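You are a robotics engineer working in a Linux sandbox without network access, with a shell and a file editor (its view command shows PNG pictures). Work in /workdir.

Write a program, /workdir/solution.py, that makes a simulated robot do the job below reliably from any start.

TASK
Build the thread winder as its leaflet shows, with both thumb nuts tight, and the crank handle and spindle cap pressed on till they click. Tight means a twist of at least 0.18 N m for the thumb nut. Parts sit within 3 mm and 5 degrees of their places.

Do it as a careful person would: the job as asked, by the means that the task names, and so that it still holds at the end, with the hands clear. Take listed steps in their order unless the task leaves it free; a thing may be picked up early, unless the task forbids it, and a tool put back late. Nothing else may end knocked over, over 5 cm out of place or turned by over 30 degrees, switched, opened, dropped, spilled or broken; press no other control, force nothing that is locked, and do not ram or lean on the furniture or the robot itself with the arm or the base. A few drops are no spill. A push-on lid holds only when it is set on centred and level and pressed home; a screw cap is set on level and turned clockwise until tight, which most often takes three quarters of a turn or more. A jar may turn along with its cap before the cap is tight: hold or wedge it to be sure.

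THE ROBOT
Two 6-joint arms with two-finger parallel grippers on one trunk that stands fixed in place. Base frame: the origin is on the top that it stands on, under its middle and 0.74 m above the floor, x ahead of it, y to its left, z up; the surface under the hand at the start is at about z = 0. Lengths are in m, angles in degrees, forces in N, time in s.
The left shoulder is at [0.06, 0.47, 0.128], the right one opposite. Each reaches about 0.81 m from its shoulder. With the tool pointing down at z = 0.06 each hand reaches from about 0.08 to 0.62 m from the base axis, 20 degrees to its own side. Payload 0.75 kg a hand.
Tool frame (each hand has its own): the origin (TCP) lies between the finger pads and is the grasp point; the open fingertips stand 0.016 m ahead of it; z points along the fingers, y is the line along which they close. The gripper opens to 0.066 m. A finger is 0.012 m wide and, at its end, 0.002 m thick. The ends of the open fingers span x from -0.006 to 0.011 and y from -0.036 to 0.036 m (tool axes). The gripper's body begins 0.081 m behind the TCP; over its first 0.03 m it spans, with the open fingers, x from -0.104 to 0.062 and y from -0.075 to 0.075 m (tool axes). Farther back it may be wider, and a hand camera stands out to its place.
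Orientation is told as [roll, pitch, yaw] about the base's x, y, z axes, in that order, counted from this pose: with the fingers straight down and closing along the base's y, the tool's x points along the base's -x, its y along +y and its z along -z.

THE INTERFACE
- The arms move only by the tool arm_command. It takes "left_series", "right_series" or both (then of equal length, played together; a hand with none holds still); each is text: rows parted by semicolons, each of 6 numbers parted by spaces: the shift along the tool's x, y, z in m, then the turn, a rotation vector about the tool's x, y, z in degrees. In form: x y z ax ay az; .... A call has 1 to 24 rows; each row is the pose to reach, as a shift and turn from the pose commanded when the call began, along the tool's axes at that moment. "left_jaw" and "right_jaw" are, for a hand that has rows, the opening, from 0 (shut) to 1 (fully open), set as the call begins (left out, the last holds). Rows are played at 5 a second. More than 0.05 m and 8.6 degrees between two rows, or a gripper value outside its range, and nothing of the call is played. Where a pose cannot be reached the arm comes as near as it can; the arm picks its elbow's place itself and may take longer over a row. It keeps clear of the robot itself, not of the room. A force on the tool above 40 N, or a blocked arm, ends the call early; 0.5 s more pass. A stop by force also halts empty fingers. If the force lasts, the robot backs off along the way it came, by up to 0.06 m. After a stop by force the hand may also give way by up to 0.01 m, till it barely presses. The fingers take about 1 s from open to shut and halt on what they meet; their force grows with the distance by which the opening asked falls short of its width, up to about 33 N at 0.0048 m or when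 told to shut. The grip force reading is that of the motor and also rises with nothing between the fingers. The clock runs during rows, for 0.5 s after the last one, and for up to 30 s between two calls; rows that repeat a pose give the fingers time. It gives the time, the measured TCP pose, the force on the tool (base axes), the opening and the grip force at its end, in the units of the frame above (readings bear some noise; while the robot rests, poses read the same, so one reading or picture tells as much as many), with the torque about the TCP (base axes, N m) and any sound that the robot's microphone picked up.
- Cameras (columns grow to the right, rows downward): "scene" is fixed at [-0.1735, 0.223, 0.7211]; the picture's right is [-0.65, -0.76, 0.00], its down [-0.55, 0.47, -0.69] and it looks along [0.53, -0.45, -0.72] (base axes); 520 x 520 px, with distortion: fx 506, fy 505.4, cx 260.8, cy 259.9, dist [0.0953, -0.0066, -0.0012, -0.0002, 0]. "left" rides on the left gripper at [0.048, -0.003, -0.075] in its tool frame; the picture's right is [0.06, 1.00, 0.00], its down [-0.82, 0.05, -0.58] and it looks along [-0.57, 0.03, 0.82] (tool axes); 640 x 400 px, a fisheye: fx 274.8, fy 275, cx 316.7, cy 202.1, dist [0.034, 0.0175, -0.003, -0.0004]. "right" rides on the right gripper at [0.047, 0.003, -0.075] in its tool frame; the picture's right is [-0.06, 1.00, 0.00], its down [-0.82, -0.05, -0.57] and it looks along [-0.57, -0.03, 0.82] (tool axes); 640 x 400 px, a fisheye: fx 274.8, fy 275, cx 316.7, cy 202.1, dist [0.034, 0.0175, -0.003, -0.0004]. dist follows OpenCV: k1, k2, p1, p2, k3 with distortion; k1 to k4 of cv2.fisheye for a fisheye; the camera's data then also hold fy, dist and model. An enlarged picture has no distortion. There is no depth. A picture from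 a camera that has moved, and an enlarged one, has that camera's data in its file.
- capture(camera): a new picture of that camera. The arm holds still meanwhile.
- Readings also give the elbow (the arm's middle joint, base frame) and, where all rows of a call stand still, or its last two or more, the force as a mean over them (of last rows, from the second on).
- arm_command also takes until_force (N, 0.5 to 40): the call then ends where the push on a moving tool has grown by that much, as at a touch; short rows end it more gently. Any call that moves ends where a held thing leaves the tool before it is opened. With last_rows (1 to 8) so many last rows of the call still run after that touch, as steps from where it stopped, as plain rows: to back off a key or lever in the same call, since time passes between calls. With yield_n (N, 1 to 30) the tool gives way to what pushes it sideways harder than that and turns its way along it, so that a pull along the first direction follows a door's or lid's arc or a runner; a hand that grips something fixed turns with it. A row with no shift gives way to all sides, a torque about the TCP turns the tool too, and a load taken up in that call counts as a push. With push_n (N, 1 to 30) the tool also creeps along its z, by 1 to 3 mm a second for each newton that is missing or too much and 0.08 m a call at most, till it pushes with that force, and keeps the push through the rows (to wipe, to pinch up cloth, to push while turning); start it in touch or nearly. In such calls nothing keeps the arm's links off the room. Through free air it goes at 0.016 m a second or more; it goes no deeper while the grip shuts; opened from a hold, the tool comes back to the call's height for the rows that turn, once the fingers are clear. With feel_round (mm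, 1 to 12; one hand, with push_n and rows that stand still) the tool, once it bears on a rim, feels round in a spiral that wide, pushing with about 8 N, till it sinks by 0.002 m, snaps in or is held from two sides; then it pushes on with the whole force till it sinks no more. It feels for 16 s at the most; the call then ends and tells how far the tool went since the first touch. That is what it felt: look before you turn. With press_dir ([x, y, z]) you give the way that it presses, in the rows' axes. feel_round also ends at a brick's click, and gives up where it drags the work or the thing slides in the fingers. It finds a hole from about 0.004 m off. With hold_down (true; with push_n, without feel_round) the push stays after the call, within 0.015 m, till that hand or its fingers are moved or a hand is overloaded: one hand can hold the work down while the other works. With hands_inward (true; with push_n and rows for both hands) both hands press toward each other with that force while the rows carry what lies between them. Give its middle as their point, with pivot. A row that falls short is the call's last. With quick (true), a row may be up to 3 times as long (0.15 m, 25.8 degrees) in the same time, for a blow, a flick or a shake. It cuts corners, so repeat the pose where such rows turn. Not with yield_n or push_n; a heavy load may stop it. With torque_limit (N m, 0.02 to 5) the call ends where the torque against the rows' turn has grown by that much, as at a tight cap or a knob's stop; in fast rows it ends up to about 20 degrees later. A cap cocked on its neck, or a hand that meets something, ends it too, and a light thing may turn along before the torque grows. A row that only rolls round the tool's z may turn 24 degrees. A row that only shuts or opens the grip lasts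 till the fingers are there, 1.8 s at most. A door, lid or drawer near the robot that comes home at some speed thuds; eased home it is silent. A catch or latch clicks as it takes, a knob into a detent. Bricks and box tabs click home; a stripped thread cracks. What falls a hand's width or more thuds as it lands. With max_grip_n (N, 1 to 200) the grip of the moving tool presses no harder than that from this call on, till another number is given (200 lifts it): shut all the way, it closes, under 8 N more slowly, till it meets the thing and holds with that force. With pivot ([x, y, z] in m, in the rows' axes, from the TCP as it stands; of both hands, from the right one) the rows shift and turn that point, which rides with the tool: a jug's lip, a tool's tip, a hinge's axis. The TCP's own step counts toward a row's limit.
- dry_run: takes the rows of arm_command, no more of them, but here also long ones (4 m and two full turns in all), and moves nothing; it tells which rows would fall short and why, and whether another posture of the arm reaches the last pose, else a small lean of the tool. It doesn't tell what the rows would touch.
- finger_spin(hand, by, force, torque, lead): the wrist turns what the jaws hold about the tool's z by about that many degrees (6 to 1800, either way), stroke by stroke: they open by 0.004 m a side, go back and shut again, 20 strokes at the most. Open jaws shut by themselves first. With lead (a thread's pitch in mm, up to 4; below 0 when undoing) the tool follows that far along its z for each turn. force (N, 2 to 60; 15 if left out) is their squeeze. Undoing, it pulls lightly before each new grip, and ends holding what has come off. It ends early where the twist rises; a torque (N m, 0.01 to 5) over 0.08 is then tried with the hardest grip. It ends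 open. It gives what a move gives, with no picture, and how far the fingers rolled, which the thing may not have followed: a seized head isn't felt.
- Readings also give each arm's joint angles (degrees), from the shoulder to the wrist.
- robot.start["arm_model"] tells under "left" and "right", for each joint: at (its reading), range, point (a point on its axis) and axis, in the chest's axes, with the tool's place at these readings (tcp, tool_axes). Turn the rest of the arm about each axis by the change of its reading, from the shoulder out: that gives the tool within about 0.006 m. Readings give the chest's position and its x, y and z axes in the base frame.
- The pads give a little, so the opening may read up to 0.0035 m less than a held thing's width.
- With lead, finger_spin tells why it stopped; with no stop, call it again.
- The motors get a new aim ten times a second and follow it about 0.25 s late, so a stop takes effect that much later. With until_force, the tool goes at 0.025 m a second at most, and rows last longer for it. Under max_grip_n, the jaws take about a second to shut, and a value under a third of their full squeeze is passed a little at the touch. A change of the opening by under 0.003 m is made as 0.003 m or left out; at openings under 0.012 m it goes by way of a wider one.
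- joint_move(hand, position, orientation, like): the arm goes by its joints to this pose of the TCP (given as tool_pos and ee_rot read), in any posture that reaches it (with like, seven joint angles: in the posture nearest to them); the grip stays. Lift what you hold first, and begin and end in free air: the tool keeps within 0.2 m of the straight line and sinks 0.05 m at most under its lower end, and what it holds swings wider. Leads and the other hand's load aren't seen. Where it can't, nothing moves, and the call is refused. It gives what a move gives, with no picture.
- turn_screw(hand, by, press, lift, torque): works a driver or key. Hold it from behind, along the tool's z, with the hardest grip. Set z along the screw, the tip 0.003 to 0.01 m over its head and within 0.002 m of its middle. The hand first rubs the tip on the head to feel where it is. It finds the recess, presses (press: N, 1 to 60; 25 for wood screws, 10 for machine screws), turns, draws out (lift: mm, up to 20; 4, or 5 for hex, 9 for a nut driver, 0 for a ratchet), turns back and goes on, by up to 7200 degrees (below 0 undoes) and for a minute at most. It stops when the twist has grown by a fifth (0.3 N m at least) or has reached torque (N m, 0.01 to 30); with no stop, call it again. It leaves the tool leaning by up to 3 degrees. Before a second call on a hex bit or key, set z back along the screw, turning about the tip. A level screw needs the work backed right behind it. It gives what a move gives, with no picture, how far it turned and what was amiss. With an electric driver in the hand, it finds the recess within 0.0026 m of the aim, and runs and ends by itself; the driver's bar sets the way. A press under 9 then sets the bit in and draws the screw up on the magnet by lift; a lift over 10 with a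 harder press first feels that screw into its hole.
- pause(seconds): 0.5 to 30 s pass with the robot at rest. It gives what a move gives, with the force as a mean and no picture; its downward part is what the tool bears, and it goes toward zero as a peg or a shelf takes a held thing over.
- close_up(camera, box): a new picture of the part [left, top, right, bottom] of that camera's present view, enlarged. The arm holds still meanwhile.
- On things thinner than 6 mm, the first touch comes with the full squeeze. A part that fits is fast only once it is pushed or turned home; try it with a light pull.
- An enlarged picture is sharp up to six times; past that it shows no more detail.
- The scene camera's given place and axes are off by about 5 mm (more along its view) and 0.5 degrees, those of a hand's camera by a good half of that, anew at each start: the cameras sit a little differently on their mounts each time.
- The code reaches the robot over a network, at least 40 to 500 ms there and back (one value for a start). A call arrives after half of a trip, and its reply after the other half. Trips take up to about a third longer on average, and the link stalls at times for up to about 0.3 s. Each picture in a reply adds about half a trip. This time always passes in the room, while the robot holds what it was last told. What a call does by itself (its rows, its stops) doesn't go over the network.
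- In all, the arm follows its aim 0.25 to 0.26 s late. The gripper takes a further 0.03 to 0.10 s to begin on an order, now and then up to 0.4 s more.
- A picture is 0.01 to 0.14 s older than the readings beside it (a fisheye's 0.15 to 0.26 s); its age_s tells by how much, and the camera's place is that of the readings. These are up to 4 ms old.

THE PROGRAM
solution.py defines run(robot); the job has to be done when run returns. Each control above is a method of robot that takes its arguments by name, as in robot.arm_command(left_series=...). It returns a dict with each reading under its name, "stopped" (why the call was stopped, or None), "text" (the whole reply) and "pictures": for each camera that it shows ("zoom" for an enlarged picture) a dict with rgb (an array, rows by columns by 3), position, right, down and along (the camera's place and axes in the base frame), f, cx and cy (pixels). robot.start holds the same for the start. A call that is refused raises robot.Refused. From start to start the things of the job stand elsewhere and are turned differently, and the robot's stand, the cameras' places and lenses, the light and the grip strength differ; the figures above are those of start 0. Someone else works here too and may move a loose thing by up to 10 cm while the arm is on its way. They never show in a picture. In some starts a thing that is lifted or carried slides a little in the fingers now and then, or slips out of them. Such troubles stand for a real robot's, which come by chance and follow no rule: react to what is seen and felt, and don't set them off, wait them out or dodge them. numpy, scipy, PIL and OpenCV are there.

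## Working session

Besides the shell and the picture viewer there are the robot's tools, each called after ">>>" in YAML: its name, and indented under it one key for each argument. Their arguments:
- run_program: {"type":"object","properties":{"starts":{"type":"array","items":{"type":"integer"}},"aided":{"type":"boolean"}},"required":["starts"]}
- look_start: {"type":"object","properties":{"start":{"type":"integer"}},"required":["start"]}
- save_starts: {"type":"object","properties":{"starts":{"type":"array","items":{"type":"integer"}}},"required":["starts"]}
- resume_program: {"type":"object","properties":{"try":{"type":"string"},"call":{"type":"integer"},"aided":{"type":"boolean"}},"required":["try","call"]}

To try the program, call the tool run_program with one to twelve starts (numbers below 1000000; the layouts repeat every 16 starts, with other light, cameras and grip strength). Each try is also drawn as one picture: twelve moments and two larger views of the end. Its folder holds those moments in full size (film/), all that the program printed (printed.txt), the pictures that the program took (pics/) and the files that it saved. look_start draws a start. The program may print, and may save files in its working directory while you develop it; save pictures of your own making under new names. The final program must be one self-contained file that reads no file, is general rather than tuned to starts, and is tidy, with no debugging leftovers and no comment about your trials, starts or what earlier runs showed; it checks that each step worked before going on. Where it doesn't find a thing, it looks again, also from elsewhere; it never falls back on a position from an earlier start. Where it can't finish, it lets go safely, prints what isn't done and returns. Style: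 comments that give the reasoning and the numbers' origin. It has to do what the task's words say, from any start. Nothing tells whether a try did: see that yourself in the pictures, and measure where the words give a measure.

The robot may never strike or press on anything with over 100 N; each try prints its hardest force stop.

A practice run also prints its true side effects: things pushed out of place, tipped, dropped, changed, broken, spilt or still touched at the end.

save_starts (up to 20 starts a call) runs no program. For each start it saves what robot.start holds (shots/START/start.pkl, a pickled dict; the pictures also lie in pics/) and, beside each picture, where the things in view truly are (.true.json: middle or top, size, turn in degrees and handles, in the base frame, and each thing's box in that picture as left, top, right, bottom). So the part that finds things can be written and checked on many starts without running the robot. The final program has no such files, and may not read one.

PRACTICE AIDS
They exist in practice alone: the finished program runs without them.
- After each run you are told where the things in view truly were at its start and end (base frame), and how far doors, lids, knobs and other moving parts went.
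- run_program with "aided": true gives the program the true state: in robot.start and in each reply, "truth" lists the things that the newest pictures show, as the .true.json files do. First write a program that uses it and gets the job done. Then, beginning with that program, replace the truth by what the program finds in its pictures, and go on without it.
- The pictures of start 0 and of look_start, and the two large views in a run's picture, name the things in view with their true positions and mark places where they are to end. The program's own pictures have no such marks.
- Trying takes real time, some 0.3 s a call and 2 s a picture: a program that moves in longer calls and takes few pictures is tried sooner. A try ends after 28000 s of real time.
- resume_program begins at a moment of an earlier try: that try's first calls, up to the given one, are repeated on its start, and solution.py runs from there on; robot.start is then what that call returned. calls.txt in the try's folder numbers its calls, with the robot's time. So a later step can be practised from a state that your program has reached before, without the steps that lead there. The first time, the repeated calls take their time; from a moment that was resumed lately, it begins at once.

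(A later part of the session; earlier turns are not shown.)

>>> run_program:
  starts: [170,171,172,173,174,175,176,177]
  aided: true

```text
start 170: the program ran to its end; ended at 2005 s after 1142 calls; force stops 0; side effects: none; picture: runs/056_start170/film.png
truly, at the start (base frame, m): winder base middle [0.267, -0.218, 0.033], turned -83.0 degrees; large red gear middle [0.107, -0.067, 0.026], turned -71.0 degrees; white gear middle [0.369, 0.011, 0.006], turned -101.0 degrees; green spindle gear middle [0.44, 0.088, 0.05], turned -115.0 degrees; bridge plate middle [0.396, -0.193, 0.014], turned -89.0 degrees; spacer sleeve middle [0.441, 0.035, 0.009], turned -100.0 degrees; spacer sleeve middle [0.463, -0.071, 0.009], turned -116.0 degrees; empty yellow core middle [0.303, -0.437, 0.031], turned -66.0 degrees; thread guide middle [0.374, -0.354, 0.036], turned -121.0 degrees; tension disc middle [0.457, -0.26, 0.005], turned -81.0 degrees; tension disc middle [0.442, -0.344, 0.005], turned -55.0 degrees; teal thread spool middle [0.406, -0.512, 0.046], turned -72.0 degrees; thumb nut middle [0.456, -0.133, 0.007], turned 87.0 degrees; thumb nut middle [0.458, -0.192, 0.007], turned 98.0 degrees; crank handle middle [0.201, -0.462, 0.019], turned -123.0 degrees; spindle cap middle [0.259, -0.496, 0.008], turned 102.0 degrees
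truly, at the end (base frame, m): winder base middle [0.267, -0.218, 0.033], turned -83.0 degrees; large red gear middle [0.256, -0.136, 0.044], turned -1.0 degrees; white gear middle [0.264, -0.195, 0.024], turned 109.0 degrees; green spindle gear middle [0.269, -0.237, 0.068], turned -127.0 degrees; bridge plate middle [0.261, -0.179, 0.037], turned -83.0 degrees; spacer sleeve middle [0.249, -0.082, 0.024], turned 148.0 degrees; spacer sleeve middle [0.274, -0.275, 0.024], turned -34.0 degrees; empty yellow core middle [0.269, -0.237, 0.076], turned -26.0 degrees; thread guide middle [0.237, -0.312, 0.052], turned -82.0 degrees; tension disc middle [0.248, -0.353, 0.03], turned 122.0 degrees; tension disc middle [0.248, -0.353, 0.021], turned 120.0 degrees; teal thread spool middle [0.313, -0.337, 0.062], turned -49.0 degrees; thumb nut middle [0.249, -0.082, 0.047], turned -25.0 degrees; thumb nut middle [0.274, -0.275, 0.047], turned -9.0 degrees; crank handle middle [0.254, -0.117, 0.078], turned -85.0 degrees; spindle cap middle [0.269, -0.237, 0.116], turned 155.0 degrees
upset failed the thread guide slipped out of the fingers
all in place

start 171: the program ran to its end; ended at 2024 s after 1071 calls; force stops 0; side effects: none; picture: runs/056_start171/film.png
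truly, at the start (base frame, m): winder base middle [0.224, -0.249, 0.033], turned -94.0 degrees; large red gear middle [0.162, -0.01, 0.026], turned -79.0 degrees; white gear middle [0.342, 0.007, 0.006], turned -105.0 degrees; green spindle gear middle [0.454, 0.081, 0.05], turned -82.0 degrees; bridge plate middle [0.366, -0.233, 0.014], turned -94.0 degrees; spacer sleeve middle [0.462, 0.006, 0.009], turned -56.0 degrees; spacer sleeve middle [0.414, -0.066, 0.009], turned -125.0 degrees; empty yellow core middle [0.258, -0.447, 0.031], turned -85.0 degrees; thread guide middle [0.424, -0.389, 0.036], turned -68.0 degrees; tension disc middle [0.446, -0.234, 0.005], turned -105.0 degrees; tension disc middle [0.353, -0.421, 0.005], turned -83.0 degrees; teal thread spool middle [0.333, -0.514, 0.046], turned -81.0 degrees; thumb nut middle [0.332, -0.07, 0.007], turned 98.0 degrees; thumb nut middle [0.429, -0.164, 0.007], turned 98.0 degrees; crank handle middle [0.207, -0.478, 0.019], turned -103.0 degrees; spindle cap middle [0.196, -0.541, 0.008], turned 61.0 degrees
truly, at the end (base frame, m): winder base middle [0.224, -0.249, 0.033], turned -94.0 degrees; large red gear middle [0.229, -0.166, 0.044], turned -134.0 degrees; white gear middle [0.225, -0.226, 0.024], turned 99.0 degrees; green spindle gear middle [0.223, -0.268, 0.068], turned -79.0 degrees; bridge plate middle [0.226, -0.209, 0.037], turned -94.0 degrees; spacer sleeve middle [0.22, -0.306, 0.024], turned -46.0 degrees; spacer sleeve middle [0.234, -0.112, 0.024], turned -100.0 degrees; empty yellow core middle [0.223, -0.268, 0.076], turned -30.0 degrees; thread guide middle [0.176, -0.336, 0.052], turned -95.0 degrees; tension disc middle [0.179, -0.378, 0.03], turned 130.0 degrees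; tension disc middle [0.179, -0.378, 0.021], turned -73.0 degrees; teal thread spool middle [0.246, -0.374, 0.062], turned -41.0 degrees; thumb nut middle [0.233, -0.112, 0.047], turned 13.0 degrees; thumb nut middle [0.22, -0.306, 0.047], turned -15.0 degrees; crank handle middle [0.23, -0.148, 0.078], turned -93.0 degrees; spindle cap middle [0.223, -0.268, 0.116], turned 131.0 degrees
upset failed the thumb nut slipped out of the fingers
all in place

start 172: the program ran to its end; ended at 2536 s after 1436 calls; force stops 0; side effects: none; picture: runs/056_start172/film.png
truly, at the start (base frame, m): winder base middle [0.266, -0.23, 0.033], turned -94.0 degrees; large red gear middle [0.241, -0.007, 0.026], turned -88.0 degrees; white gear middle [0.389, -0.047, 0.006], turned -110.0 degrees; green spindle gear middle [0.49, 0.038, 0.05], turned -101.0 degrees; bridge plate middle [0.378, -0.206, 0.014], turned -90.0 degrees; spacer sleeve middle [0.427, 0.042, 0.009], turned -68.0 degrees; spacer sleeve middle [0.379, 0.024, 0.009], turned -102.0 degrees; empty yellow core middle [0.267, -0.425, 0.031], turned -62.0 degrees; thread guide middle [0.409, -0.416, 0.036], turned -82.0 degrees; tension disc middle [0.456, -0.273, 0.005], turned -86.0 degrees; tension disc middle [0.454, -0.409, 0.005], turned -111.0 degrees; teal thread spool middle [0.368, -0.529, 0.046], turned -53.0 degrees; thumb nut middle [0.44, -0.152, 0.007], turned 74.0 degrees; thumb nut middle [0.46, -0.214, 0.007], turned 92.0 degrees; crank handle middle [0.21, -0.443, 0.019], turned -111.0 degrees; spindle cap middle [0.32, -0.458, 0.008], turned 103.0 degrees
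truly, at the end (base frame, m): winder base middle [0.266, -0.23, 0.033], turned -94.0 degrees; large red gear middle [0.271, -0.147, 0.044], turned -86.0 degrees; white gear middle [0.267, -0.208, 0.024], turned 97.0 degrees; green spindle gear middle [0.264, -0.25, 0.068], turned -107.0 degrees; bridge plate middle [0.268, -0.19, 0.037], turned -94.0 degrees; spacer sleeve middle [0.261, -0.288, 0.024], turned -70.0 degrees; spacer sleeve middle [0.275, -0.093, 0.024], turned 77.0 degrees; empty yellow core middle [0.264, -0.249, 0.076], turned -35.0 degrees; thread guide middle [0.218, -0.317, 0.052], turned 86.0 degrees; tension disc middle [0.221, -0.36, 0.03], turned 106.0 degrees; tension disc middle [0.221, -0.359, 0.021], turned -159.0 degrees; teal thread spool middle [0.288, -0.356, 0.062], turned -11.0 degrees; thumb nut middle [0.275, -0.093, 0.047], turned 12.0 degrees; thumb nut middle [0.262, -0.288, 0.047], turned -33.0 degrees; crank handle middle [0.271, -0.129, 0.078], turned -92.0 degrees; spindle cap middle [0.264, -0.25, 0.116], turned 129.0 degrees
sleeve: the sleeve has shifted too far in the fingers
tension disc: the fingers missed the tension disc
thread guide: the thread guide slipped out of the fingers
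all in place

start 173: the program ran to its end; ended at 2569 s after 1315 calls; force stops 0; side effects: none; picture: runs/056_start173/film.png
truly, at the start (base frame, m): winder base middle [0.238, -0.231, 0.033], turned -71.0 degrees; large red gear middle [0.166, 0.026, 0.026], turned -108.0 degrees; white gear middle [0.36, -0.019, 0.006], turned -83.0 degrees; green spindle gear middle [0.474, 0.069, 0.05], turned -108.0 degrees; bridge plate middle [0.39, -0.185, 0.014], turned -90.0 degrees; spacer sleeve middle [0.356, 0.064, 0.009], turned -107.0 degrees; spacer sleeve middle [0.417, -0.026, 0.009], turned -87.0 degrees; empty yellow core middle [0.282, -0.432, 0.031], turned -65.0 degrees; thread guide middle [0.458, -0.405, 0.036], turned -102.0 degrees; tension disc middle [0.456, -0.28, 0.005], turned -91.0 degrees; tension disc middle [0.343, -0.469, 0.005], turned -123.0 degrees; teal thread spool middle [0.419, -0.482, 0.046], turned -94.0 degrees; thumb nut middle [0.462, -0.157, 0.007], turned 85.0 degrees; thumb nut middle [0.408, -0.326, 0.007], turned 73.0 degrees; crank handle middle [0.203, -0.469, 0.019], turned -88.0 degrees; spindle cap middle [0.377, -0.415, 0.008], turned 77.0 degrees
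truly, at the end (base frame, m): winder base middle [0.238, -0.231, 0.033], turned -71.0 degrees; large red gear middle [0.212, -0.153, 0.044], turned -48.0 degrees; white gear middle [0.231, -0.21, 0.024], turned -172.0 degrees; green spindle gear middle [0.244, -0.25, 0.068], turned -87.0 degrees; bridge plate middle [0.225, -0.194, 0.037], turned -71.0 degrees; spacer sleeve middle [0.194, -0.101, 0.024], turned 150.0 degrees; spacer sleeve middle [0.256, -0.286, 0.024], turned -26.0 degrees; empty yellow core middle [0.244, -0.251, 0.076], turned -31.0 degrees; thread guide middle [0.39, -0.453, 0.009], turned -93.0 degrees; tension disc middle [0.247, -0.368, 0.03], turned 100.0 degrees; tension disc middle [0.246, -0.368, 0.021], turned -150.0 degrees; teal thread spool middle [0.419, -0.482, 0.046], turned -94.0 degrees; thumb nut middle [0.256, -0.286, 0.047], turned 8.0 degrees; thumb nut middle [0.194, -0.101, 0.047], turned -22.0 degrees; crank handle middle [0.206, -0.135, 0.078], turned -73.0 degrees; spindle cap middle [0.244, -0.25, 0.116], turned 95.0 degrees
thread guide: there is no room to stand the thread guide up
thread guide: there is no room to stand the thread guide up
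thread guide: there is no room to stand the thread guide up
thread guide: there is no room to stand the thread guide up
thread guide: there is no room to stand the thread guide up
thread guide: there is no room to stand the thread guide up
thread guide: there is no room to stand the thread guide up
failed le "solution.py", line 1894, in mount
    raise Trouble(f"the {name} could not be mounted")
<run_path>.Trouble: the thread guide could not be mounted

thread guide [168.7 113.2 -19. ] yaw -22; spool [171.1  58.5 -16. ] yaw 0

start 174: the program ran to its end; ended at 2332 s after 1236 calls; force stops 0; side effects: none; picture: runs/056_start174/film.png
truly, at the start (base frame, m): winder base middle [0.223, -0.222, 0.033], turned -103.0 degrees; large red gear middle [0.141, 0.027, 0.026], turned -102.0 degrees; white gear middle [0.291, 0.028, 0.006], turned -59.0 degrees; green spindle gear middle [0.426, 0.08, 0.05], turned -72.0 degrees; bridge plate middle [0.381, -0.194, 0.014], turned -81.0 degrees; spacer sleeve middle [0.391, 0.011, 0.009], turned -83.0 degrees; spacer sleeve middle [0.454, -0.058, 0.009], turned -92.0 degrees; empty yellow core middle [0.258, -0.429, 0.031], turned -71.0 degrees; thread guide middle [0.379, -0.451, 0.036], turned -114.0 degrees; tension disc middle [0.455, -0.293, 0.005], turned -94.0 degrees; tension disc middle [0.459, -0.244, 0.005], turned -93.0 degrees; teal thread spool middle [0.371, -0.363, 0.046], turned -81.0 degrees; thumb nut middle [0.456, -0.139, 0.007], turned 99.0 degrees; thumb nut middle [0.452, -0.192, 0.007], turned 85.0 degrees; crank handle middle [0.183, -0.458, 0.019], turned -95.0 degrees; spindle cap middle [0.278, -0.532, 0.008], turned 88.0 degrees
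truly, at the end (base frame, m): winder base middle [0.223, -0.222, 0.033], turned -103.0 degrees; large red gear middle [0.242, -0.141, 0.044], turned -66.0 degrees; white gear middle [0.228, -0.2, 0.024], turned 133.0 degrees; green spindle gear middle [0.219, -0.241, 0.068], turned -59.0 degrees; bridge plate middle [0.232, -0.183, 0.037], turned -103.0 degrees; spacer sleeve middle [0.254, -0.089, 0.024], turned 84.0 degrees; spacer sleeve middle [0.21, -0.278, 0.024], turned -108.0 degrees; empty yellow core middle [0.219, -0.241, 0.076], turned -24.0 degrees; thread guide middle [0.162, -0.3, 0.052], turned -103.0 degrees; tension disc middle [0.158, -0.342, 0.021], turned 133.0 degrees; tension disc middle [0.158, -0.342, 0.03], turned 86.0 degrees; teal thread spool middle [0.224, -0.35, 0.062], turned -65.0 degrees; thumb nut middle [0.21, -0.278, 0.047], turned -66.0 degrees; thumb nut middle [0.254, -0.088, 0.047], turned -108.0 degrees; crank handle middle [0.246, -0.123, 0.078], turned -104.0 degrees; spindle cap middle [0.219, -0.241, 0.116], turned 149.0 degrees
all in place

start 175: the program ran to its end; ended at 2393 s after 1379 calls; force stops 0; side effects: none; picture: runs/056_start175/film.png
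truly, at the start (base frame, m): winder base middle [0.22, -0.219, 0.033], turned -108.0 degrees; large red gear middle [0.243, 0.033, 0.026], turned -104.0 degrees; white gear middle [0.39, -0.024, 0.006], turned -99.0 degrees; green spindle gear middle [0.407, 0.046, 0.05], turned -103.0 degrees; bridge plate middle [0.376, -0.251, 0.014], turned -85.0 degrees; spacer sleeve middle [0.473, 0.024, 0.009], turned -89.0 degrees; spacer sleeve middle [0.455, -0.077, 0.009], turned -91.0 degrees; empty yellow core middle [0.233, -0.422, 0.031], turned -68.0 degrees; thread guide middle [0.354, -0.437, 0.036], turned -98.0 degrees; tension disc middle [0.454, -0.264, 0.005], turned -79.0 degrees; tension disc middle [0.455, -0.315, 0.005], turned -86.0 degrees; teal thread spool middle [0.411, -0.42, 0.046], turned -95.0 degrees; thumb nut middle [0.382, -0.094, 0.007], turned 115.0 degrees; thumb nut middle [0.44, -0.123, 0.007], turned 108.0 degrees; crank handle middle [0.204, -0.497, 0.019], turned -76.0 degrees; spindle cap middle [0.33, -0.489, 0.008], turned 66.0 degrees
truly, at the end (base frame, m): winder base middle [0.22, -0.219, 0.033], turned -108.0 degrees; large red gear middle [0.245, -0.141, 0.044], turned 173.0 degrees; white gear middle [0.227, -0.198, 0.024], turned 126.0 degrees; green spindle gear middle [0.214, -0.238, 0.068], turned -92.0 degrees; bridge plate middle [0.232, -0.182, 0.037], turned -108.0 degrees; spacer sleeve middle [0.202, -0.274, 0.024], turned -91.0 degrees; spacer sleeve middle [0.262, -0.089, 0.024], turned -109.0 degrees; empty yellow core middle [0.214, -0.238, 0.076], turned -26.0 degrees; thread guide middle [0.152, -0.292, 0.052], turned 72.0 degrees; tension disc middle [0.145, -0.334, 0.021], turned 99.0 degrees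; tension disc middle [0.145, -0.334, 0.03], turned -134.0 degrees; teal thread spool middle [0.211, -0.347, 0.062], turned -54.0 degrees; thumb nut middle [0.262, -0.089, 0.047], turned 21.0 degrees; thumb nut middle [0.202, -0.274, 0.047], turned 62.0 degrees; crank handle middle [0.251, -0.123, 0.078], turned -108.0 degrees; spindle cap middle [0.214, -0.238, 0.116], turned -117.0 degrees
red gear: the red gear is not where it should be
thumb nut: the fingers do not get at the thumb nut
thumb nut: the fingers do not get at the thumb nut
all in place

start 176: the program ran to its end; ended at 1940 s after 1052 calls; force stops 0; side effects: none; picture: runs/056_start176/film.png
truly, at the start (base frame, m): winder base middle [0.246, -0.223, 0.033], turned -101.0 degrees; large red gear middle [0.157, 0.03, 0.026], turned -95.0 degrees; white gear middle [0.327, 0.009, 0.006], turned -65.0 degrees; green spindle gear middle [0.442, 0.055, 0.05], turned -77.0 degrees; bridge plate middle [0.389, -0.218, 0.014], turned -87.0 degrees; spacer sleeve middle [0.363, -0.074, 0.009], turned -73.0 degrees; spacer sleeve middle [0.388, 0.004, 0.009], turned -67.0 degrees; empty yellow core middle [0.266, -0.422, 0.031], turned -99.0 degrees; thread guide middle [0.365, -0.382, 0.036], turned -119.0 degrees; tension disc middle [0.454, -0.262, 0.005], turned -91.0 degrees; tension disc middle [0.375, -0.466, 0.005], turned -123.0 degrees; teal thread spool middle [0.453, -0.486, 0.046], turned -101.0 degrees; thumb nut middle [0.411, -0.051, 0.007], turned 81.0 degrees; thumb nut middle [0.452, -0.197, 0.007], turned 90.0 degrees; crank handle middle [0.218, -0.508, 0.019], turned -63.0 degrees; spindle cap middle [0.197, -0.446, 0.008], turned 109.0 degrees
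truly, at the end (base frame, m): winder base middle [0.246, -0.223, 0.033], turned -101.0 degrees; large red gear middle [0.262, -0.142, 0.044], turned -49.0 degrees; white gear middle [0.251, -0.201, 0.024], turned 158.0 degrees; green spindle gear middle [0.242, -0.242, 0.068], turned -86.0 degrees; bridge plate middle [0.253, -0.184, 0.037], turned -101.0 degrees; spacer sleeve middle [0.235, -0.279, 0.024], turned -52.0 degrees; empty yellow core middle [0.243, -0.242, 0.076], turned -66.0 degrees; thread guide middle [0.188, -0.302, 0.052], turned -101.0 degrees; tension disc middle [0.185, -0.345, 0.03], turned 76.0 degrees; tension disc middle [0.185, -0.345, 0.021], turned 75.0 degrees; teal thread spool middle [0.251, -0.35, 0.062], turned -25.0 degrees; thumb nut middle [0.273, -0.088, 0.047], turned -27.0 degrees; thumb nut middle [0.235, -0.279, 0.047], turned -42.0 degrees; crank handle middle [0.267, -0.124, 0.078], turned -104.0 degrees; spindle cap middle [0.242, -0.242, 0.116], turned 113.0 degrees; loom base middle [0.27, 0.43, 0.024], turned -90.0 degrees
upset failed the thumb nut slipped out of the fingers
crank [0.2 0.4 0.2] yaw -3

start 177: the program ran to its end; ended at 855 s after 493 calls; force stops 0; side effects: none; picture: runs/056_start177/film.png
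truly, at the start (base frame, m): winder base middle [0.232, -0.229, 0.033], turned -86.0 degrees; large red gear middle [0.237, 0.024, 0.026], turned -104.0 degrees; white gear middle [0.374, 0.034, 0.006], turned -97.0 degrees; green spindle gear middle [0.447, 0.041, 0.05], turned -57.0 degrees; bridge plate middle [0.355, -0.206, 0.014], turned -91.0 degrees; spacer sleeve middle [0.372, -0.061, 0.009], turned -96.0 degrees; spacer sleeve middle [0.453, -0.026, 0.009], turned -95.0 degrees; empty yellow core middle [0.388, -0.411, 0.031], turned -66.0 degrees; thread guide middle [0.329, -0.429, 0.036], turned -60.0 degrees; tension disc middle [0.393, -0.352, 0.005], turned -89.0 degrees; tension disc middle [0.439, -0.303, 0.005], turned -105.0 degrees; teal thread spool middle [0.34, -0.535, 0.046], turned -123.0 degrees; thumb nut middle [0.414, -0.104, 0.007], turned 96.0 degrees; thumb nut middle [0.456, -0.207, 0.007], turned 106.0 degrees; crank handle middle [0.115, -0.337, 0.019], turned -62.0 degrees; spindle cap middle [0.262, -0.494, 0.008], turned 117.0 degrees
truly, at the end (base frame, m): winder base middle [0.232, -0.229, 0.033], turned -86.0 degrees; large red gear middle [0.226, -0.147, 0.044], turned -126.0 degrees; white gear middle [0.23, -0.207, 0.024], turned 133.0 degrees; green spindle gear middle [0.233, -0.249, 0.068], turned -78.0 degrees; bridge plate middle [0.301, -0.175, 0.014], turned -86.0 degrees; spacer sleeve middle [0.222, -0.093, 0.025], turned -58.0 degrees; spacer sleeve middle [0.236, -0.287, 0.025], turned -80.0 degrees; empty yellow core middle [0.388, -0.411, 0.031], turned -66.0 degrees; thread guide middle [0.329, -0.429, 0.036], turned -60.0 degrees; tension disc middle [0.393, -0.352, 0.005], turned -89.0 degrees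; tension disc middle [0.439, -0.303, 0.005], turned -105.0 degrees; teal thread spool middle [0.34, -0.535, 0.046], turned -123.0 degrees; thumb nut middle [0.414, -0.104, 0.007], turned 96.0 degrees; thumb nut middle [0.456, -0.207, 0.007], turned 106.0 degrees; crank handle middle [0.115, -0.337, 0.019], turned -62.0 degrees; spindle cap middle [0.262, -0.494, 0.008], turned 117.0 degrees
bridge: the bridge slipped out of the fingers
bridge: the bridge is not where it should be
bridge: the fingers do not get at the bridge
bridge: the fingers do not get at the bridge
bridge: the fingers do not get at the bridge
bridge: the fingers do not get at the bridge
bridge: the fingers do not get at the bridge
failed ^
  File "solution.py", line 1894, in mount
    raise Trouble(f"the {name} could not be mounted")
<run_path>.Trouble: the bridge could not be mounted

bridge [ -9.5  72.2 -33.1] yaw 0; thumb nut [ 25.1 189.9 -40.6] yaw 0; thumb nut [-64.3 224.6 -40.6] yaw 0; core [172.3 142.6 -43.8] yaw 0; crank [ 199.4 -117.   -58.8] yaw 24; cap [ 246.3   11.1 -107.3] yaw 0; tension disc [  1.1 187.7 -16. ] yaw 0; tension disc [  1.1 187.7 -25. ] yaw 0; thread guide [115.6 124.5 -16. ] yaw 26; spool [187.6  55.5 -16. ] yaw 0
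```

```bash
cd /workdir; grep -n -B3 -A75 -m1 "TROUBLE bridge" runs/056_start177/log.txt | grep -v "route rise\|play.*gap 6[56]\|candidate [a-ac-z]" | cut -c1-230 | head -50; ls runs/056_start177/fits | tail -22 | tr '\n' ' '
```

```text
394-    settle [1.54 1.62 1.51 0.72 0.86 0.92] sag [-0.03  1.02  0.49  0.01 -0.01  0.15]
395-      play 3 t 369.9 F [0.6, 1.5, 0.1] gap 0.0 off [ 0.03  0.26 -0.05 -0.06  0.05  0.13] 
396-  SLIDE bridge -45.6 true [0.301, -0.175, 0.014] [0.0, 0.027] in insert call 279 gap 0.0
397:  TROUBLE bridge the bridge slipped out of the fingers call 279
398-      play 1 t 370.9 F [-0.7, 0.7, -0.1] gap 10.1 off [ 0.03  0.25 -0.06 -0.06  0.07  0.13] 
399-      play 6 t 372.6 F [-0.6, -0.6, -0.3] gap 10.1 off [-0.03 -0.08  0.3   0.15 -0.01 -0.3 ] 
400-  choose bridge score 11.7 grip,pitch,turn,end,src,dst [ 0.   0.   0.   0.  11.9 11.9] at [ 218.   -177.61   33.67]
402-      play 7 t 376.5 F [-0.4, -1.9, 1.9] gap 60.5 off [-0.04 -0.53 -0.63 -0.12  0.52  0.11] 
403-    fit bridge 1 share 0.26 n 129 moved [ 2.   -3.11 -0.33  0.03 -0.02  1.67] sd [0.95 0.34 1.34 0.52 0.49 0.44]
404-    snap 42 bridge
405-  TROUBLE bridge the bridge is not where it should be call 286
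426-    fit base 1 share 0.64 n 2258 moved [ 0.57 -0.34 -0.87  0.07 -0.18  0.29] sd [0.14 0.11 0.32 0.09 0.08 0.05]
427-    snap 43 base
429-    candidate bridge 0.76 0.40 n 1506 [ 292.94 -161.21    9.37]
430-    candidate bridge 0.58 0.31 n 1466 [ 289.04 -115.83    8.84]
431-    candidate bridge 0.38 0.23 n 1767 [ 290.67 -263.13    8.79]
442-  survey: missing ['bridge'] [('rest', 345.0, -191.0), ('leaflet', 490.0, -192.0), ('spool', 341.0, -521.0), ('core', 385.0, -395.0), ('crank', 117.0, -346.0), ('cap', 261.0, -482.0), ('thumb nut', 399.0, -86.0), ('thumb nut',
443-    candidate bridge 0.70 0.74 n 1793 [ 287.31 -161.62    9.87]
444-    candidate bridge 0.59 0.35 n 1254 [ 492.16 -301.7    21.99]
445-    candidate bridge 0.58 0.36 n 916 [ 499.59 -261.68   27.09]
446-    candidate bridge 0.57 0.41 n 783 [ 501.63 -276.     24.2 ]
447-    candidate bridge 0.56 0.35 n 1266 [ 498.92 -204.47   24.81]
448-    candidate bridge 0.55 0.45 n 1004 [ 501.02 -159.09   21.23]
449-    candidate bridge 0.54 0.57 n 670 [ 506.53 -142.     13.94]
450-    candidate bridge 0.50 0.41 n 1012 [498.82 -95.8   23.93]
451-    candidate bridge 0.45 0.29 n 814 [ 180.44 -177.06   13.62]
452-    candidate bridge 0.44 0.30 n 1609 [ 299.44 -221.43   22.01]
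453-  choose bridge score 1.7 grip,pitch,turn,end,src,dst [ 0.    0.    0.    0.    2.43 11.9 ] at [ 287.31 -161.62    9.87]
455-      play 13 t 461.3 F [0.7, 1.3, 3.0] gap 60.1 off [ 0.15 -0.61 -0.7  -0.21  0.23 -0.56] 
456-      play 12 t 464.3 F [1.1, 1.9, 0.5] gap 60.1 off [ 0.1  -0.2  -0.33 -0.17 -0.17 -0.19] 
457-    fit bridge 1 share 0.88 n 208 moved [-0.1   0.6   1.15 -0.4   0.16  0.07] sd [0.21 0.24 0.53 2.38 0.41 0.13]
458-    snap 44 bridge
459-      play 3 t 466.7 F [-5.0, -3.9, 0.2] gap 60.1 off [ 0.17 -0.25  0.26 -0.13 -0.24 -0.  ] 
460-      play 6 t 468.5 F [-0.4, -1.7, 3.8] gap 59.7 off [-0.17 -0.34 -0.54 -0.27  0.41  0.21] 
461-      play 3 t 469.7 F [-1.5, -3.1, 5.1] gap 59.7 off [-0.22 -0.38 -0.46 -0.21  0.32  0.11] 
462-      play 3 t 470.9 F [-0.3, -1.5, 7.9] gap 59.3 off [-0.26 -0.38 -0.44 -0.15  0.26  0.02] 
463-      play 3 t 472.0 F [3.8, 0.5, 10.4] gap 59.3 off [-0.31 -0.41 -0.37 -0.05  0.15 -0.  ] 
464-    settle [3.54 3.55 3.75 3.78] sag [-0.24  0.47  0.09 -0.24  0.27  0.1 ]
465-      play 6 t 473.8 F [-5.0, -3.5, -0.6] gap 60.1 off [ 0.37  0.27  0.55  0.08 -0.44 -0.06] 
466-  TROUBLE bridge the fingers do not get at the bridge call 327
047_8_base.png 048_0_bridge.png 049_0_base.png 049_1_base.png 049_2_base.png 049_3_base.png 049_4_base.png 049_5_base.png 049_6_base.png 049_7_base.png 049_8_base.png 050_0_bridge.png 051_0_base.png 051_1_base.png 051_2_base.png 051_3_base.png 051_4_base.png 051_5_base.png 051_6_base.png 051_7_base.png 051_8_base.png 052_0_bridge.png 
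```

```bash
cd /workdir; grep -B12 -m1 "TROUBLE sleeve" runs/056_start172/log.txt | cut -c1-200; grep -B9 "TROUBLE thumb nut" runs/056_start175/log.txt | grep -v "play" | cut -c1-200; grep -B3 "TROUBLE red" runs/056_start175/log.txt | cut -c1-200; sed -n '/=== step 9/,/=== step 10/p' runs/056_start176/log.txt | grep "placed\|choose\|fit crank" | cut -c1-200
```

```text
    fit sleeve 4 share 0.74 n 127 moved [ -1.67  -2.81   1.01 -12.93   7.69   0.  ] sd [0.29 0.4  0.12 0.46 0.46 0.  ]
    snap 40 sleeve
    slid? sleeve [-0.52 -0.01 -0.23 -0.26 15.04 -0.14]
      play 5 t 365.3 F [-3.0, 1.2, 1.9] gap 14.8 off [ 0.42 -0.35 -0.42 -0.28 -0.05  0.37] 
    vantage 29 cost 0.46 (0, -25, 0)
    route rise 20 spare 2.2 ends [-3.14  9.43]
      play 7 t 368.0 F [-1.5, 1.6, 2.6] gap 14.8 off [ 0.18 -0.15  0.02  0.29 -0.19 -0.33] 
    fit sleeve 1 share 0.77 n 128 moved [-0.32 -0.59  0.14 -0.15 -0.13 -0.  ] sd [0.29 0.45 0.12 0.46 0.44 0.  ]
    snap 41 sleeve
    fit base 1 share 0.60 n 251 moved [ 1.06  1.35 -0.11  0.1  -0.27 -0.42] sd [0.49 0.19 0.25 0.18 0.2  0.23]
    snap 42 base
    room now -81.6 planned 2.7
  TROUBLE sleeve the sleeve has shifted too far in the fingers call 272
    route rise 150 spare 14.1 ends [30.14 32.08]
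    fit thumb nut 1 share 0.91 n 186 moved [-0.53  0.76  1.03 -0.17 -0.09 -0.01] sd [0.14 0.19 0.59 0.7  0.72 1.35]
    snap 47 thumb nut
    settle [5.71 5.8 ] sag [0.24 0.71 0.68 0.25 0.05 0.04]
  TROUBLE thumb nut the fingers do not get at the thumb nut call 421
--
    route rise 150 spare 14.1 ends [32.99 32.06]
    fit thumb nut 1 share 0.88 n 186 moved [ 0.19 -0.14  0.39  0.07 -0.12  0.04] sd [0.15 0.2  0.56 0.68 0.71 1.34]
    snap 50 thumb nut
    settle [4.55 4.23] sag [ 0.26  0.99  0.44  0.24 -0.12 -0.02]
  TROUBLE thumb nut the fingers do not get at the thumb nut call 463
      play 15 t 86.8 F [-4.3, -13.6, -2.1] gap 37.1 off [ 0.24 -0.22  0.46  0.01 -0.28  0.02] 
    fit red gear 1 share 0.17 n 423 moved [-0.22 -0.15 -0.01 -0.07  0.22  0.61] sd [0.2  0.33 0.8  0.4  0.3  0.29]
    snap 2 red gear
  TROUBLE red gear the red gear is not where it should be call 50
  choose crank score 6.5 grip,pitch,turn,end,src,dst [  0.     8.   180.     0.     9.03   9.03] at [ 227.63 -531.03    0.76]
    fit crank 1 share 0.83 n 238 moved [ 0.05  0.31 -0.22  0.31 -0.07  0.19] sd [0.25 0.09 0.39 0.31 0.38 0.19]
    fit crank 1 share 0.78 n 215 moved [ 0.45 -0.16  0.22 -0.01  0.09 -0.7 ] sd [0.27 0.11 0.3  0.4  0.4  0.23]
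    fit crank 1 share 0.76 n 216 moved [ 0.06 -0.02  0.06 -0.01 -0.08 -0.  ] sd [0.23 0.09 0.26 0.33 0.33 0.18]
    fit crank 1 share 0.49 n 238 moved [-0.59 -0.04 -0.59  0.97 -2.17 -0.55] sd [0.33 0.1  0.48 0.41 0.65 0.24]
    fit crank 4 share 0.79 n 238 moved [-0.24 -0.07  0.33  0.91 -4.3  -0.59] sd [0.28 0.09 0.39 0.37 0.45 0.2 ]
  placed crank [-0.24 -0.06  1.58  0.9  -4.3  -0.68]
    fit crank 1 share 0.88 n 177 moved [-0.4   0.08 -1.81 -0.06 -0.16 -1.48] sd [0.18 0.18 0.59 0.46 0.62 0.3 ]
  placed crank [-0.4   0.09 -0.23 -0.06 -0.16 -2.15]
```

```bash
cd /workdir; sed -n '362,394p' runs/056_start177/log.txt | cut -c1-170; grep -B7 -m1 "TROUBLE thumb nut" runs/056_start175/log.txt | cut -c1-200; grep -B28 -m1 "slid? sleeve" runs/056_start172/log.txt | grep -v snap | cut -c1-170
```

```text
    fit sleeve 1 share 0.95 n 120 moved [ 0.02 -0.45 -0.18  0.32  0.01 -0.  ] sd [0.18 0.38 0.7  0.59 0.54 0.  ]
    snap 38 sleeve
  placed sleeve [ 0.02 -0.45  0.6   0.32  0.01 -0.11]
=== step 5 bridge call 257 t 335.6 cpu 43
  choose bridge score 11.8 grip,pitch,turn,end,src,dst [ 0.    0.    0.    0.   13.34 11.91] at [ 344.18 -191.16    9.93]
    route rise 75 spare 6.1 ends [23.7  37.68]
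      play 18 t 342.5 F [-5.1, -5.3, -2.9] gap 60.1 off [-0.24 -0.72  0.5   0.1  -0.06 -0.43] 
      play 17 t 346.4 F [-0.7, -0.3, -0.8] gap 60.1 off [-0.08 -0.17 -0.13 -0.09  0.12  0.05] 
    fit bridge 1 share 0.94 n 215 moved [-0.31  0.63  0.43 -0.15 -0.21 -0.18] sd [0.17 0.11 0.46 0.53 0.32 0.12]
    snap 39 bridge
      play 3 t 348.9 F [-2.4, -2.1, -1.6] gap 60.1 off [ 0.01 -0.33  0.34 -0.03 -0.28  0.03] 
      play 6 t 350.7 F [-0.3, 0.7, -0.6] gap 60.1 off [ 0.07  0.01  0.02 -0.01 -0.06 -0.02] 
    settle [0.43] sag [ 0.    0.85  0.62  0.   -0.07  0.01]
      play 1 t 352.4 F [2.0, 0.9, -0.3] gap 41.3 off [ 0.   -0.06  0.07 -0.01  0.09 -0.29] 
  gripped 41.300000000000004 24.6
      play 4 t 353.8 F [1.6, 1.4, -3.4] gap 41.3 off [-0.01  0.19  0.08 -0.12  0.01 -0.04] 
    vantage 37 cost 2.21 (0, 25, 0)
    route rise 45 spare 0.1 ends [17.84 12.83]
      play 11 t 357.3 F [3.3, 4.0, -1.1] gap 41.3 off [-0.16  0.5  -0.39  0.09 -0.2  -0.32] 
  SLIDE bridge -4.9 true [0.257, -0.187, 0.129] [0.125, 0.133] in travel call 268 gap 41.300000000000004
    fit bridge 1 share 0.86 n 202 moved [-0.22 -0.08 -4.61  0.2  -0.06 -0.02] sd [0.13 0.14 0.34 1.16 0.28 0.11]
    snap 40 bridge
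    fit base 1 share 0.81 n 335 moved [-1.12 -1.43 -0.3   0.05 -0.06  0.06] sd [1.19 0.52 1.13 0.29 0.27 0.18]
    snap 41 base
    room now 13.3 planned 11.9
      play 5 t 360.6 F [-0.4, 0.4, 0.2] gap 0.0 off [ 0.25 -0.52  0.05 -0.19  0.21 -0.01] stopped in row 4 (right hand): the held thing left the tool; the commanded pose 
      play 8 t 362.8 F [-2.1, -2.7, -0.4] gap 0.0 off [ 0.26  0.11 -0.04 -0.04  0.06  0.16] 
      play 3 t 364.0 F [-1.2, 0.3, 0.4] gap 0.0 off [-0.24 -0.05 -0.08  0.09  0.09  0.  ] 
      play 3 t 365.2 F [0.6, 0.1, 0.5] gap 0.0 off [-0.13 -0.02 -0.08 -0.11 -0.07  0.01] 
      play 3 t 366.4 F [1.2, -1.2, 0.2] gap 0.0 off [-0.09 -0.   -0.05  0.34  0.01 -0.26] 
      play 3 t 367.5 F [-1.1, -2.5, 0.1] gap 0.0 off [ 0.21  0.   -0.07 -0.19  0.24  0.36] 
      play 3 t 368.7 F [0.8, 1.1, 0.9] gap 0.0 off [ 0.14 -0.01 -0.05 -0.01 -0.04  0.14] 
    settle [1.54 1.62 1.51 0.72 0.86 0.92] sag [-0.03  1.02  0.49  0.01 -0.01  0.15]
    fit thumb nut 1 share 0.91 n 186 moved [-0.53  0.76  1.03 -0.17 -0.09 -0.01] sd [0.14 0.19 0.59 0.7  0.72 1.35]
    snap 47 thumb nut
      play 3 t 699.9 F [-6.1, -16.8, -1.0] gap 43.9 off [-0.07 -0.11 -0.25  0.1   0.32 -0.04] 
      play 6 t 701.7 F [2.0, 12.1, 3.7] gap 44.5 off [ 0.56  0.28 -0.58  0.13  0.28  0.09] 
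      play 3 t 702.9 F [0.2, 6.1, 4.3] gap 44.2 off [ 0.58  0.09 -0.26  0.13 -0.01  0.09] 
    settle [5.71 5.8 ] sag [0.24 0.71 0.68 0.25 0.05 0.04]
      play 6 t 704.8 F [-3.4, -8.4, -1.2] gap 43.9 off [ 0.05  0.59 -0.21 -0.18  0.09  0.25] 
  TROUBLE thumb nut the fingers do not get at the thumb nut call 421
      play 3 t 229.9 F [-7.9, -13.0, -1.8] gap 33.9 off [ 0.05 -0.44  0.29  0.06  0.06  0.11] 
      play 3 t 231.1 F [-10.2, -16.2, -2.0] gap 33.9 off [ 0.04 -0.4  -0.18  0.04  0.12  0.1 ] 
    settle [2.51 2.17 2.39 1.58 1.31 1.51 1.32 1.3  2.04] sag [ 0.03  1.18  0.95 -0.06 -0.05  0.05]
      play 1 t 232.1 F [7.8, 11.7, 2.0] gap 14.8 off [ 0.05 -0.3  -0.01  0.06 -0.42  0.09] 
  gripped 14.8 32.7
      play 4 t 233.5 F [-10.3, -17.4, -2.4] gap 14.8 off [-0.   -0.08 -0.73 -0.02  0.45 -0.  ] 
    vantage 37 cost 0.47 (28, 0, 0)
    route rise 0 spare 3.4 ends [33.42 17.2 ]
      play 15 t 237.6 F [9.7, 16.2, 0.6] gap 14.8 off [-0.32  1.06 -1.01  0.15  0.32  0.5 ] 
      play 15 t 241.2 F [1.2, 2.5, -1.4] gap 14.8 off [-0.28  0.32 -0.4   0.09 -0.1   0.21] 
    fit sleeve 1 share 0.73 n 126 moved [ 0.23  0.12 -0.93 -0.82 -0.14 -0.  ] sd [0.17 0.22 0.46 0.54 0.61 0.  ]
    fit base 1 share 0.67 n 235 moved [ 1.31 -1.39  0.08 -0.22  0.3  -0.04] sd [0.2  0.56 0.99 0.22 0.18 0.24]
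    room now 2.7 planned 2.6
      play 5 t 244.8 F [1.3, 1.4, -1.2] gap 14.8 off [-0.05  0.12 -0.22  0.15 -0.2   0.23] 
      play 3 t 246.0 F [-1.2, -2.2, -1.6] gap 14.8 off [-0.05 -0.25 -0.2   0.03  0.1  -0.21] 
      play 3 t 247.3 F [-1.4, -2.3, 0.0] gap 14.8 off [-0.07 -0.16 -0.14  0.14  0.21 -0.17] 
      play 3 t 248.5 F [-1.8, -4.5, -1.4] gap 14.8 off [-0.08 -0.04 -0.12  0.06  0.26 -0.06] 
      play 3 t 249.7 F [-1.1, -2.0, -1.1] gap 14.8 off [-0.07 -0.04 -0.08  0.09 -0.09 -0.04] 
      play 3 t 251.0 F [-1.2, -0.2, -0.6] gap 14.8 off [-0.01 -0.07  0.11  0.04 -0.16 -0.07] 
    settle [1.46 0.66 0.58 0.92 0.13] sag [-0.03  1.06  0.53  0.05  0.11 -0.02]
      play 3 t 252.2 F [-1.1, -3.9, -0.7] gap 14.8 off [-0.01 -0.24  0.05 -0.12 -0.11 -0.11] 
    down 34.8 [-0.67 -0.18 36.33 -0.22  0.22  0.14]
      play 3 t 253.4 F [0.8, 1.7, 3.4] gap 14.8 off [ 0.03 -0.32 -0.28 -0.15  0.4   0.24] 
    down 30.2 [-0.54 -0.31 34.03 -0.12  0.22 -0.17]
    fit sleeve 1 share 0.72 n 126 moved [ 0.01 -0.03 -0.13  0.07 -0.04 -0.  ] sd [0.16 0.22 0.47 0.52 0.59 0.  ]
    slid? sleeve [-0.05 -0.    0.12 -0.04  0.07 -0.  ]
```

```bash
cd /workdir; for f in runs/0[4-5][0-9]_start*/log.txt; do if grep -q "SLIDE" $f; then grep "SLIDE" $f | sed -E 's/  SLIDE //; s/ true .* in / /; s/ call / c/; s/ gap 0.0$/ OUT/; s/ gap .*//; s/ (travel|insert|pick|sight)/ \1/' | tr '\n' ';' | sed "s|^|${f:5:3}_${f:14:3} |; s|\$|\n|"; fi; done | sed 's/thumb //g; s/thread //g; s/tension //g' | cut -c1-220
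```

```text
043_70/ green gear -15.5 true [0.435, 0.038, 0.056] [0.006, 0.105] c80;
043_74/ green gear -3.0 true [0.271, -0.236, 0.095] [0.045, 0.145] c81;spool -3.1 true [0.34, -0.326, 0.122] [0.076, 0.169] c894;
044_78/ green gear -3.7 travel c81;sleeve -2.8 travel c235;nut -2.6 travel c313;nut -6.7 travel c490;disc -2.6 travel c899;
044_79/ green gear -6.4 travel c90;nut -3.8 travel c280;
044_81/ nut -3.2 travel c444;
044_82/ green gear -3.3 travel c100;
044_85/ green gear -2.9 travel c102;sleeve -2.5 travel c211;
044_88/ sleeve -2.9 travel c190;
044_89/ nut -4.8 travel c271;spool -5.4 travel c909;
045_101 green gear -6.2 travel c99;sleeve -2.6 travel c215;nut -7.0 travel c481;
045_91/ bridge -5.0 insert c275;bridge -7.1 insert c276;
045_92/ spool -8.5 travel c1033;
045_93/ nut -19.3 pick c299 OUT;
045_94/ cap -2.5 travel c787;
045_97/ nut -3.1 travel c413;spool -3.5 travel c820;
046_104 disc -4.5 travel c832;guide -19.9 pick c908;guide -3.2 travel c949;
046_105 bridge -71.0 travel c228 OUT;nut -17.0 pick c304 OUT;nut -3.7 travel c515;disc -4.0 travel c842;disc -2.7 travel c875;spool -20.6 pick c936;
046_106 green gear -3.1 travel c91;crank 3.3 travel c699;
046_108 green gear -3.3 travel c85;guide -90.8 travel c867 OUT;
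046_111 green gear -14.0 pick c93;disc -3.6 travel c876;disc 3.8 insert c886;
046_93/ white gear -4.2 travel c125;sleeve -4.1 travel c158;nut -2.7 travel c277;guide -2.7 travel c876;
046_99/ sleeve -3.0 travel c165;nut -15.9 pick c438 OUT;disc 3.5 insert c839;disc 4.6 insert c843;disc 12.3 insert c844;
047_102 core -4.0 travel c692;
047_113 disc 3.1 insert c837;
047_117 green gear -3.3 travel c96;sleeve -2.8 travel c235;crank 2.9 travel c790;
047_118 green gear -44.6 travel c93;green gear -5.6 travel c142;white gear -4.2 travel c176;bridge -39.6 travel c350 OUT;guide -21.1 pick c979;
047_119 crank -114.2 travel c689 OUT;guide -21.6 pick c873;
047_120 sleeve -2.8 travel c214;bridge -17.2 pick c253;
047_99/ green gear -3.1 travel c102;white gear -3.9 travel c155;bridge -120.4 travel c270 OUT;bridge -4.7 insert c322;core -2.9 insert c927;
048_122 bridge -131.6 travel c269 OUT;
048_124 green gear -2.7 travel c97;
048_125 spool -20.8 pick c947;
048_129 green gear -3.2 travel c93;sleeve -2.7 travel c161;sleeve -2.6 travel c196;
048_82/ green gear -2.6 travel c106;sleeve -3.7 travel c240;nut -2.8 travel c524;disc -5.2 travel c959;
049_122 green gear -2.6 travel c91;crank 3.2 travel c738;disc -3.2 travel c854;
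049_133 green gear -2.6 travel c107;sleeve -2.8 travel c238;crank 2.9 insert c828;
049_134 sleeve -3.1 travel c206;
049_135 crank -13.7 pick c719;crank 7.0 insert c731;spool -18.3 travel c894;
049_136 crank 2.5 travel c705;
049_138 guide -19.4 pick c893;
049_140 green gear -3.4 insert c98;
049_141 nut -2.5 travel c319;
051_108 nut -3.3 travel c410;
051_94/ bridge -110.6 travel c159 OUT;nut -62.2 travel c236 OUT;nut -3.6 travel c278;nut -4.3 travel c687;
053_154 green gear -3.0 travel c94;nut 6.3 travel c282;nut -7.5 travel c308;nut -4.8 travel c354;nut -6.5 travel c389;crank 3.5 travel c892;
053_155 guide 29.6 travel c1192;
053_156 nut -5.4 travel c309;nut 7.0 travel c339;nut -3.8 travel c391;nut -3.4 travel c649;guide 29.1 travel c1364;
053_157 nut -4.9 travel c274;nut 11.7 travel c298;nut 6.8 travel c345;nut 6.9 travel c379;guide 19.2 travel c1088;
053_158 nut 4.8 travel c302;nut -6.8 travel c329;nut -5.6 travel c383;
053_159 green gear -3.8 travel c90;sleeve -3.8 travel c231;nut -5.9 travel c332;nut -4.1 travel c363;nut -2.7 travel c411;
053_160 nut -3.2 travel c296;nut -3.3 travel c343;guide 24.9 travel c1025;
053_161 sleeve -2.6 travel c196;nut -21.0 pick c271 OUT;nut -4.8 travel c496;core -2.6 travel c750;disc -2.7 travel c927;
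054_162 nut 5.6 travel c338;nut -4.7 travel c391;disc -78.1 travel c1021 OUT;guide 20.4 travel c1156;
054_163 white gear -3.3 travel c124;nut -2.9 travel c302;nut -4.9 travel c334;nut -163.0 travel c385 OUT;
054_164 crank 3.4 travel c824;disc -19.2 pick c949 OUT;guide 29.7 travel c1086;
054_165 nut -6.7 travel c332;nut -5.0 travel c383;crank 3.0 travel c919;guide 19.8 travel c1154;
054_166 nut -4.2 travel c351;nut 5.3 travel c400;guide 20.9 travel c1115;
054_167 disc -37.7 travel c863 OUT;
054_168 nut 8.1 travel c308;nut -9.1 travel c340;nut 4.7 travel c390;nut -6.1 travel c423;guide 21.8 travel c1236;
054_169 bridge -66.5 travel c252 OUT;nut 6.9 travel c331;nut 6.7 travel c354;nut -156.3 travel c402 OUT;nut -7.2 travel c671;nut -16.3 pick c687 OUT;guide -32.2 pick c1131;spool -3.4 travel c1205;
055_167 disc 3.7 travel c898;
056_170 green gear -3.1 travel c97;nut -6.1 travel c307;nut -5.5 travel c384;nut -3.1 travel c415;core -3.4 travel c850;crank 3.4 travel c896;guide -42.0 pick c1037;
056_171 bridge -6.0 pick c234;nut -25.7 travel c276 OUT;nut -4.4 travel c321;guide 27.6 travel c990;
056_172 nut -5.5 travel c416;nut -2.9 travel c444;nut -4.8 travel c495;nut 4.8 travel c526;guide -158.0 travel c1294 OUT;guide 30.5 travel c1356;
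056_173 green gear -4.4 insert c109;bridge -4.3 travel c278;nut -4.0 travel c312;nut -3.2 travel c326;nut -5.4 travel c406;nut -5.6 travel c437;core -3.1 travel c917;disc -2.5 travel c1076;
056_174 nut 4.5 travel c324;nut 6.9 travel c349;nut -5.1 travel c402;nut -4.1 travel c431;guide 21.0 travel c1166;
056_175 nut -3.8 travel c372;nut -4.4 travel c510;nut -4.5 travel c543;guide 20.4 travel c1291;
056_176 nut -160.4 travel c271 OUT;nut 3.5 travel c317;guide 20.8 travel c974;
056_177 bridge -4.9 travel c268;bridge -45.6 insert c279 OUT;
```

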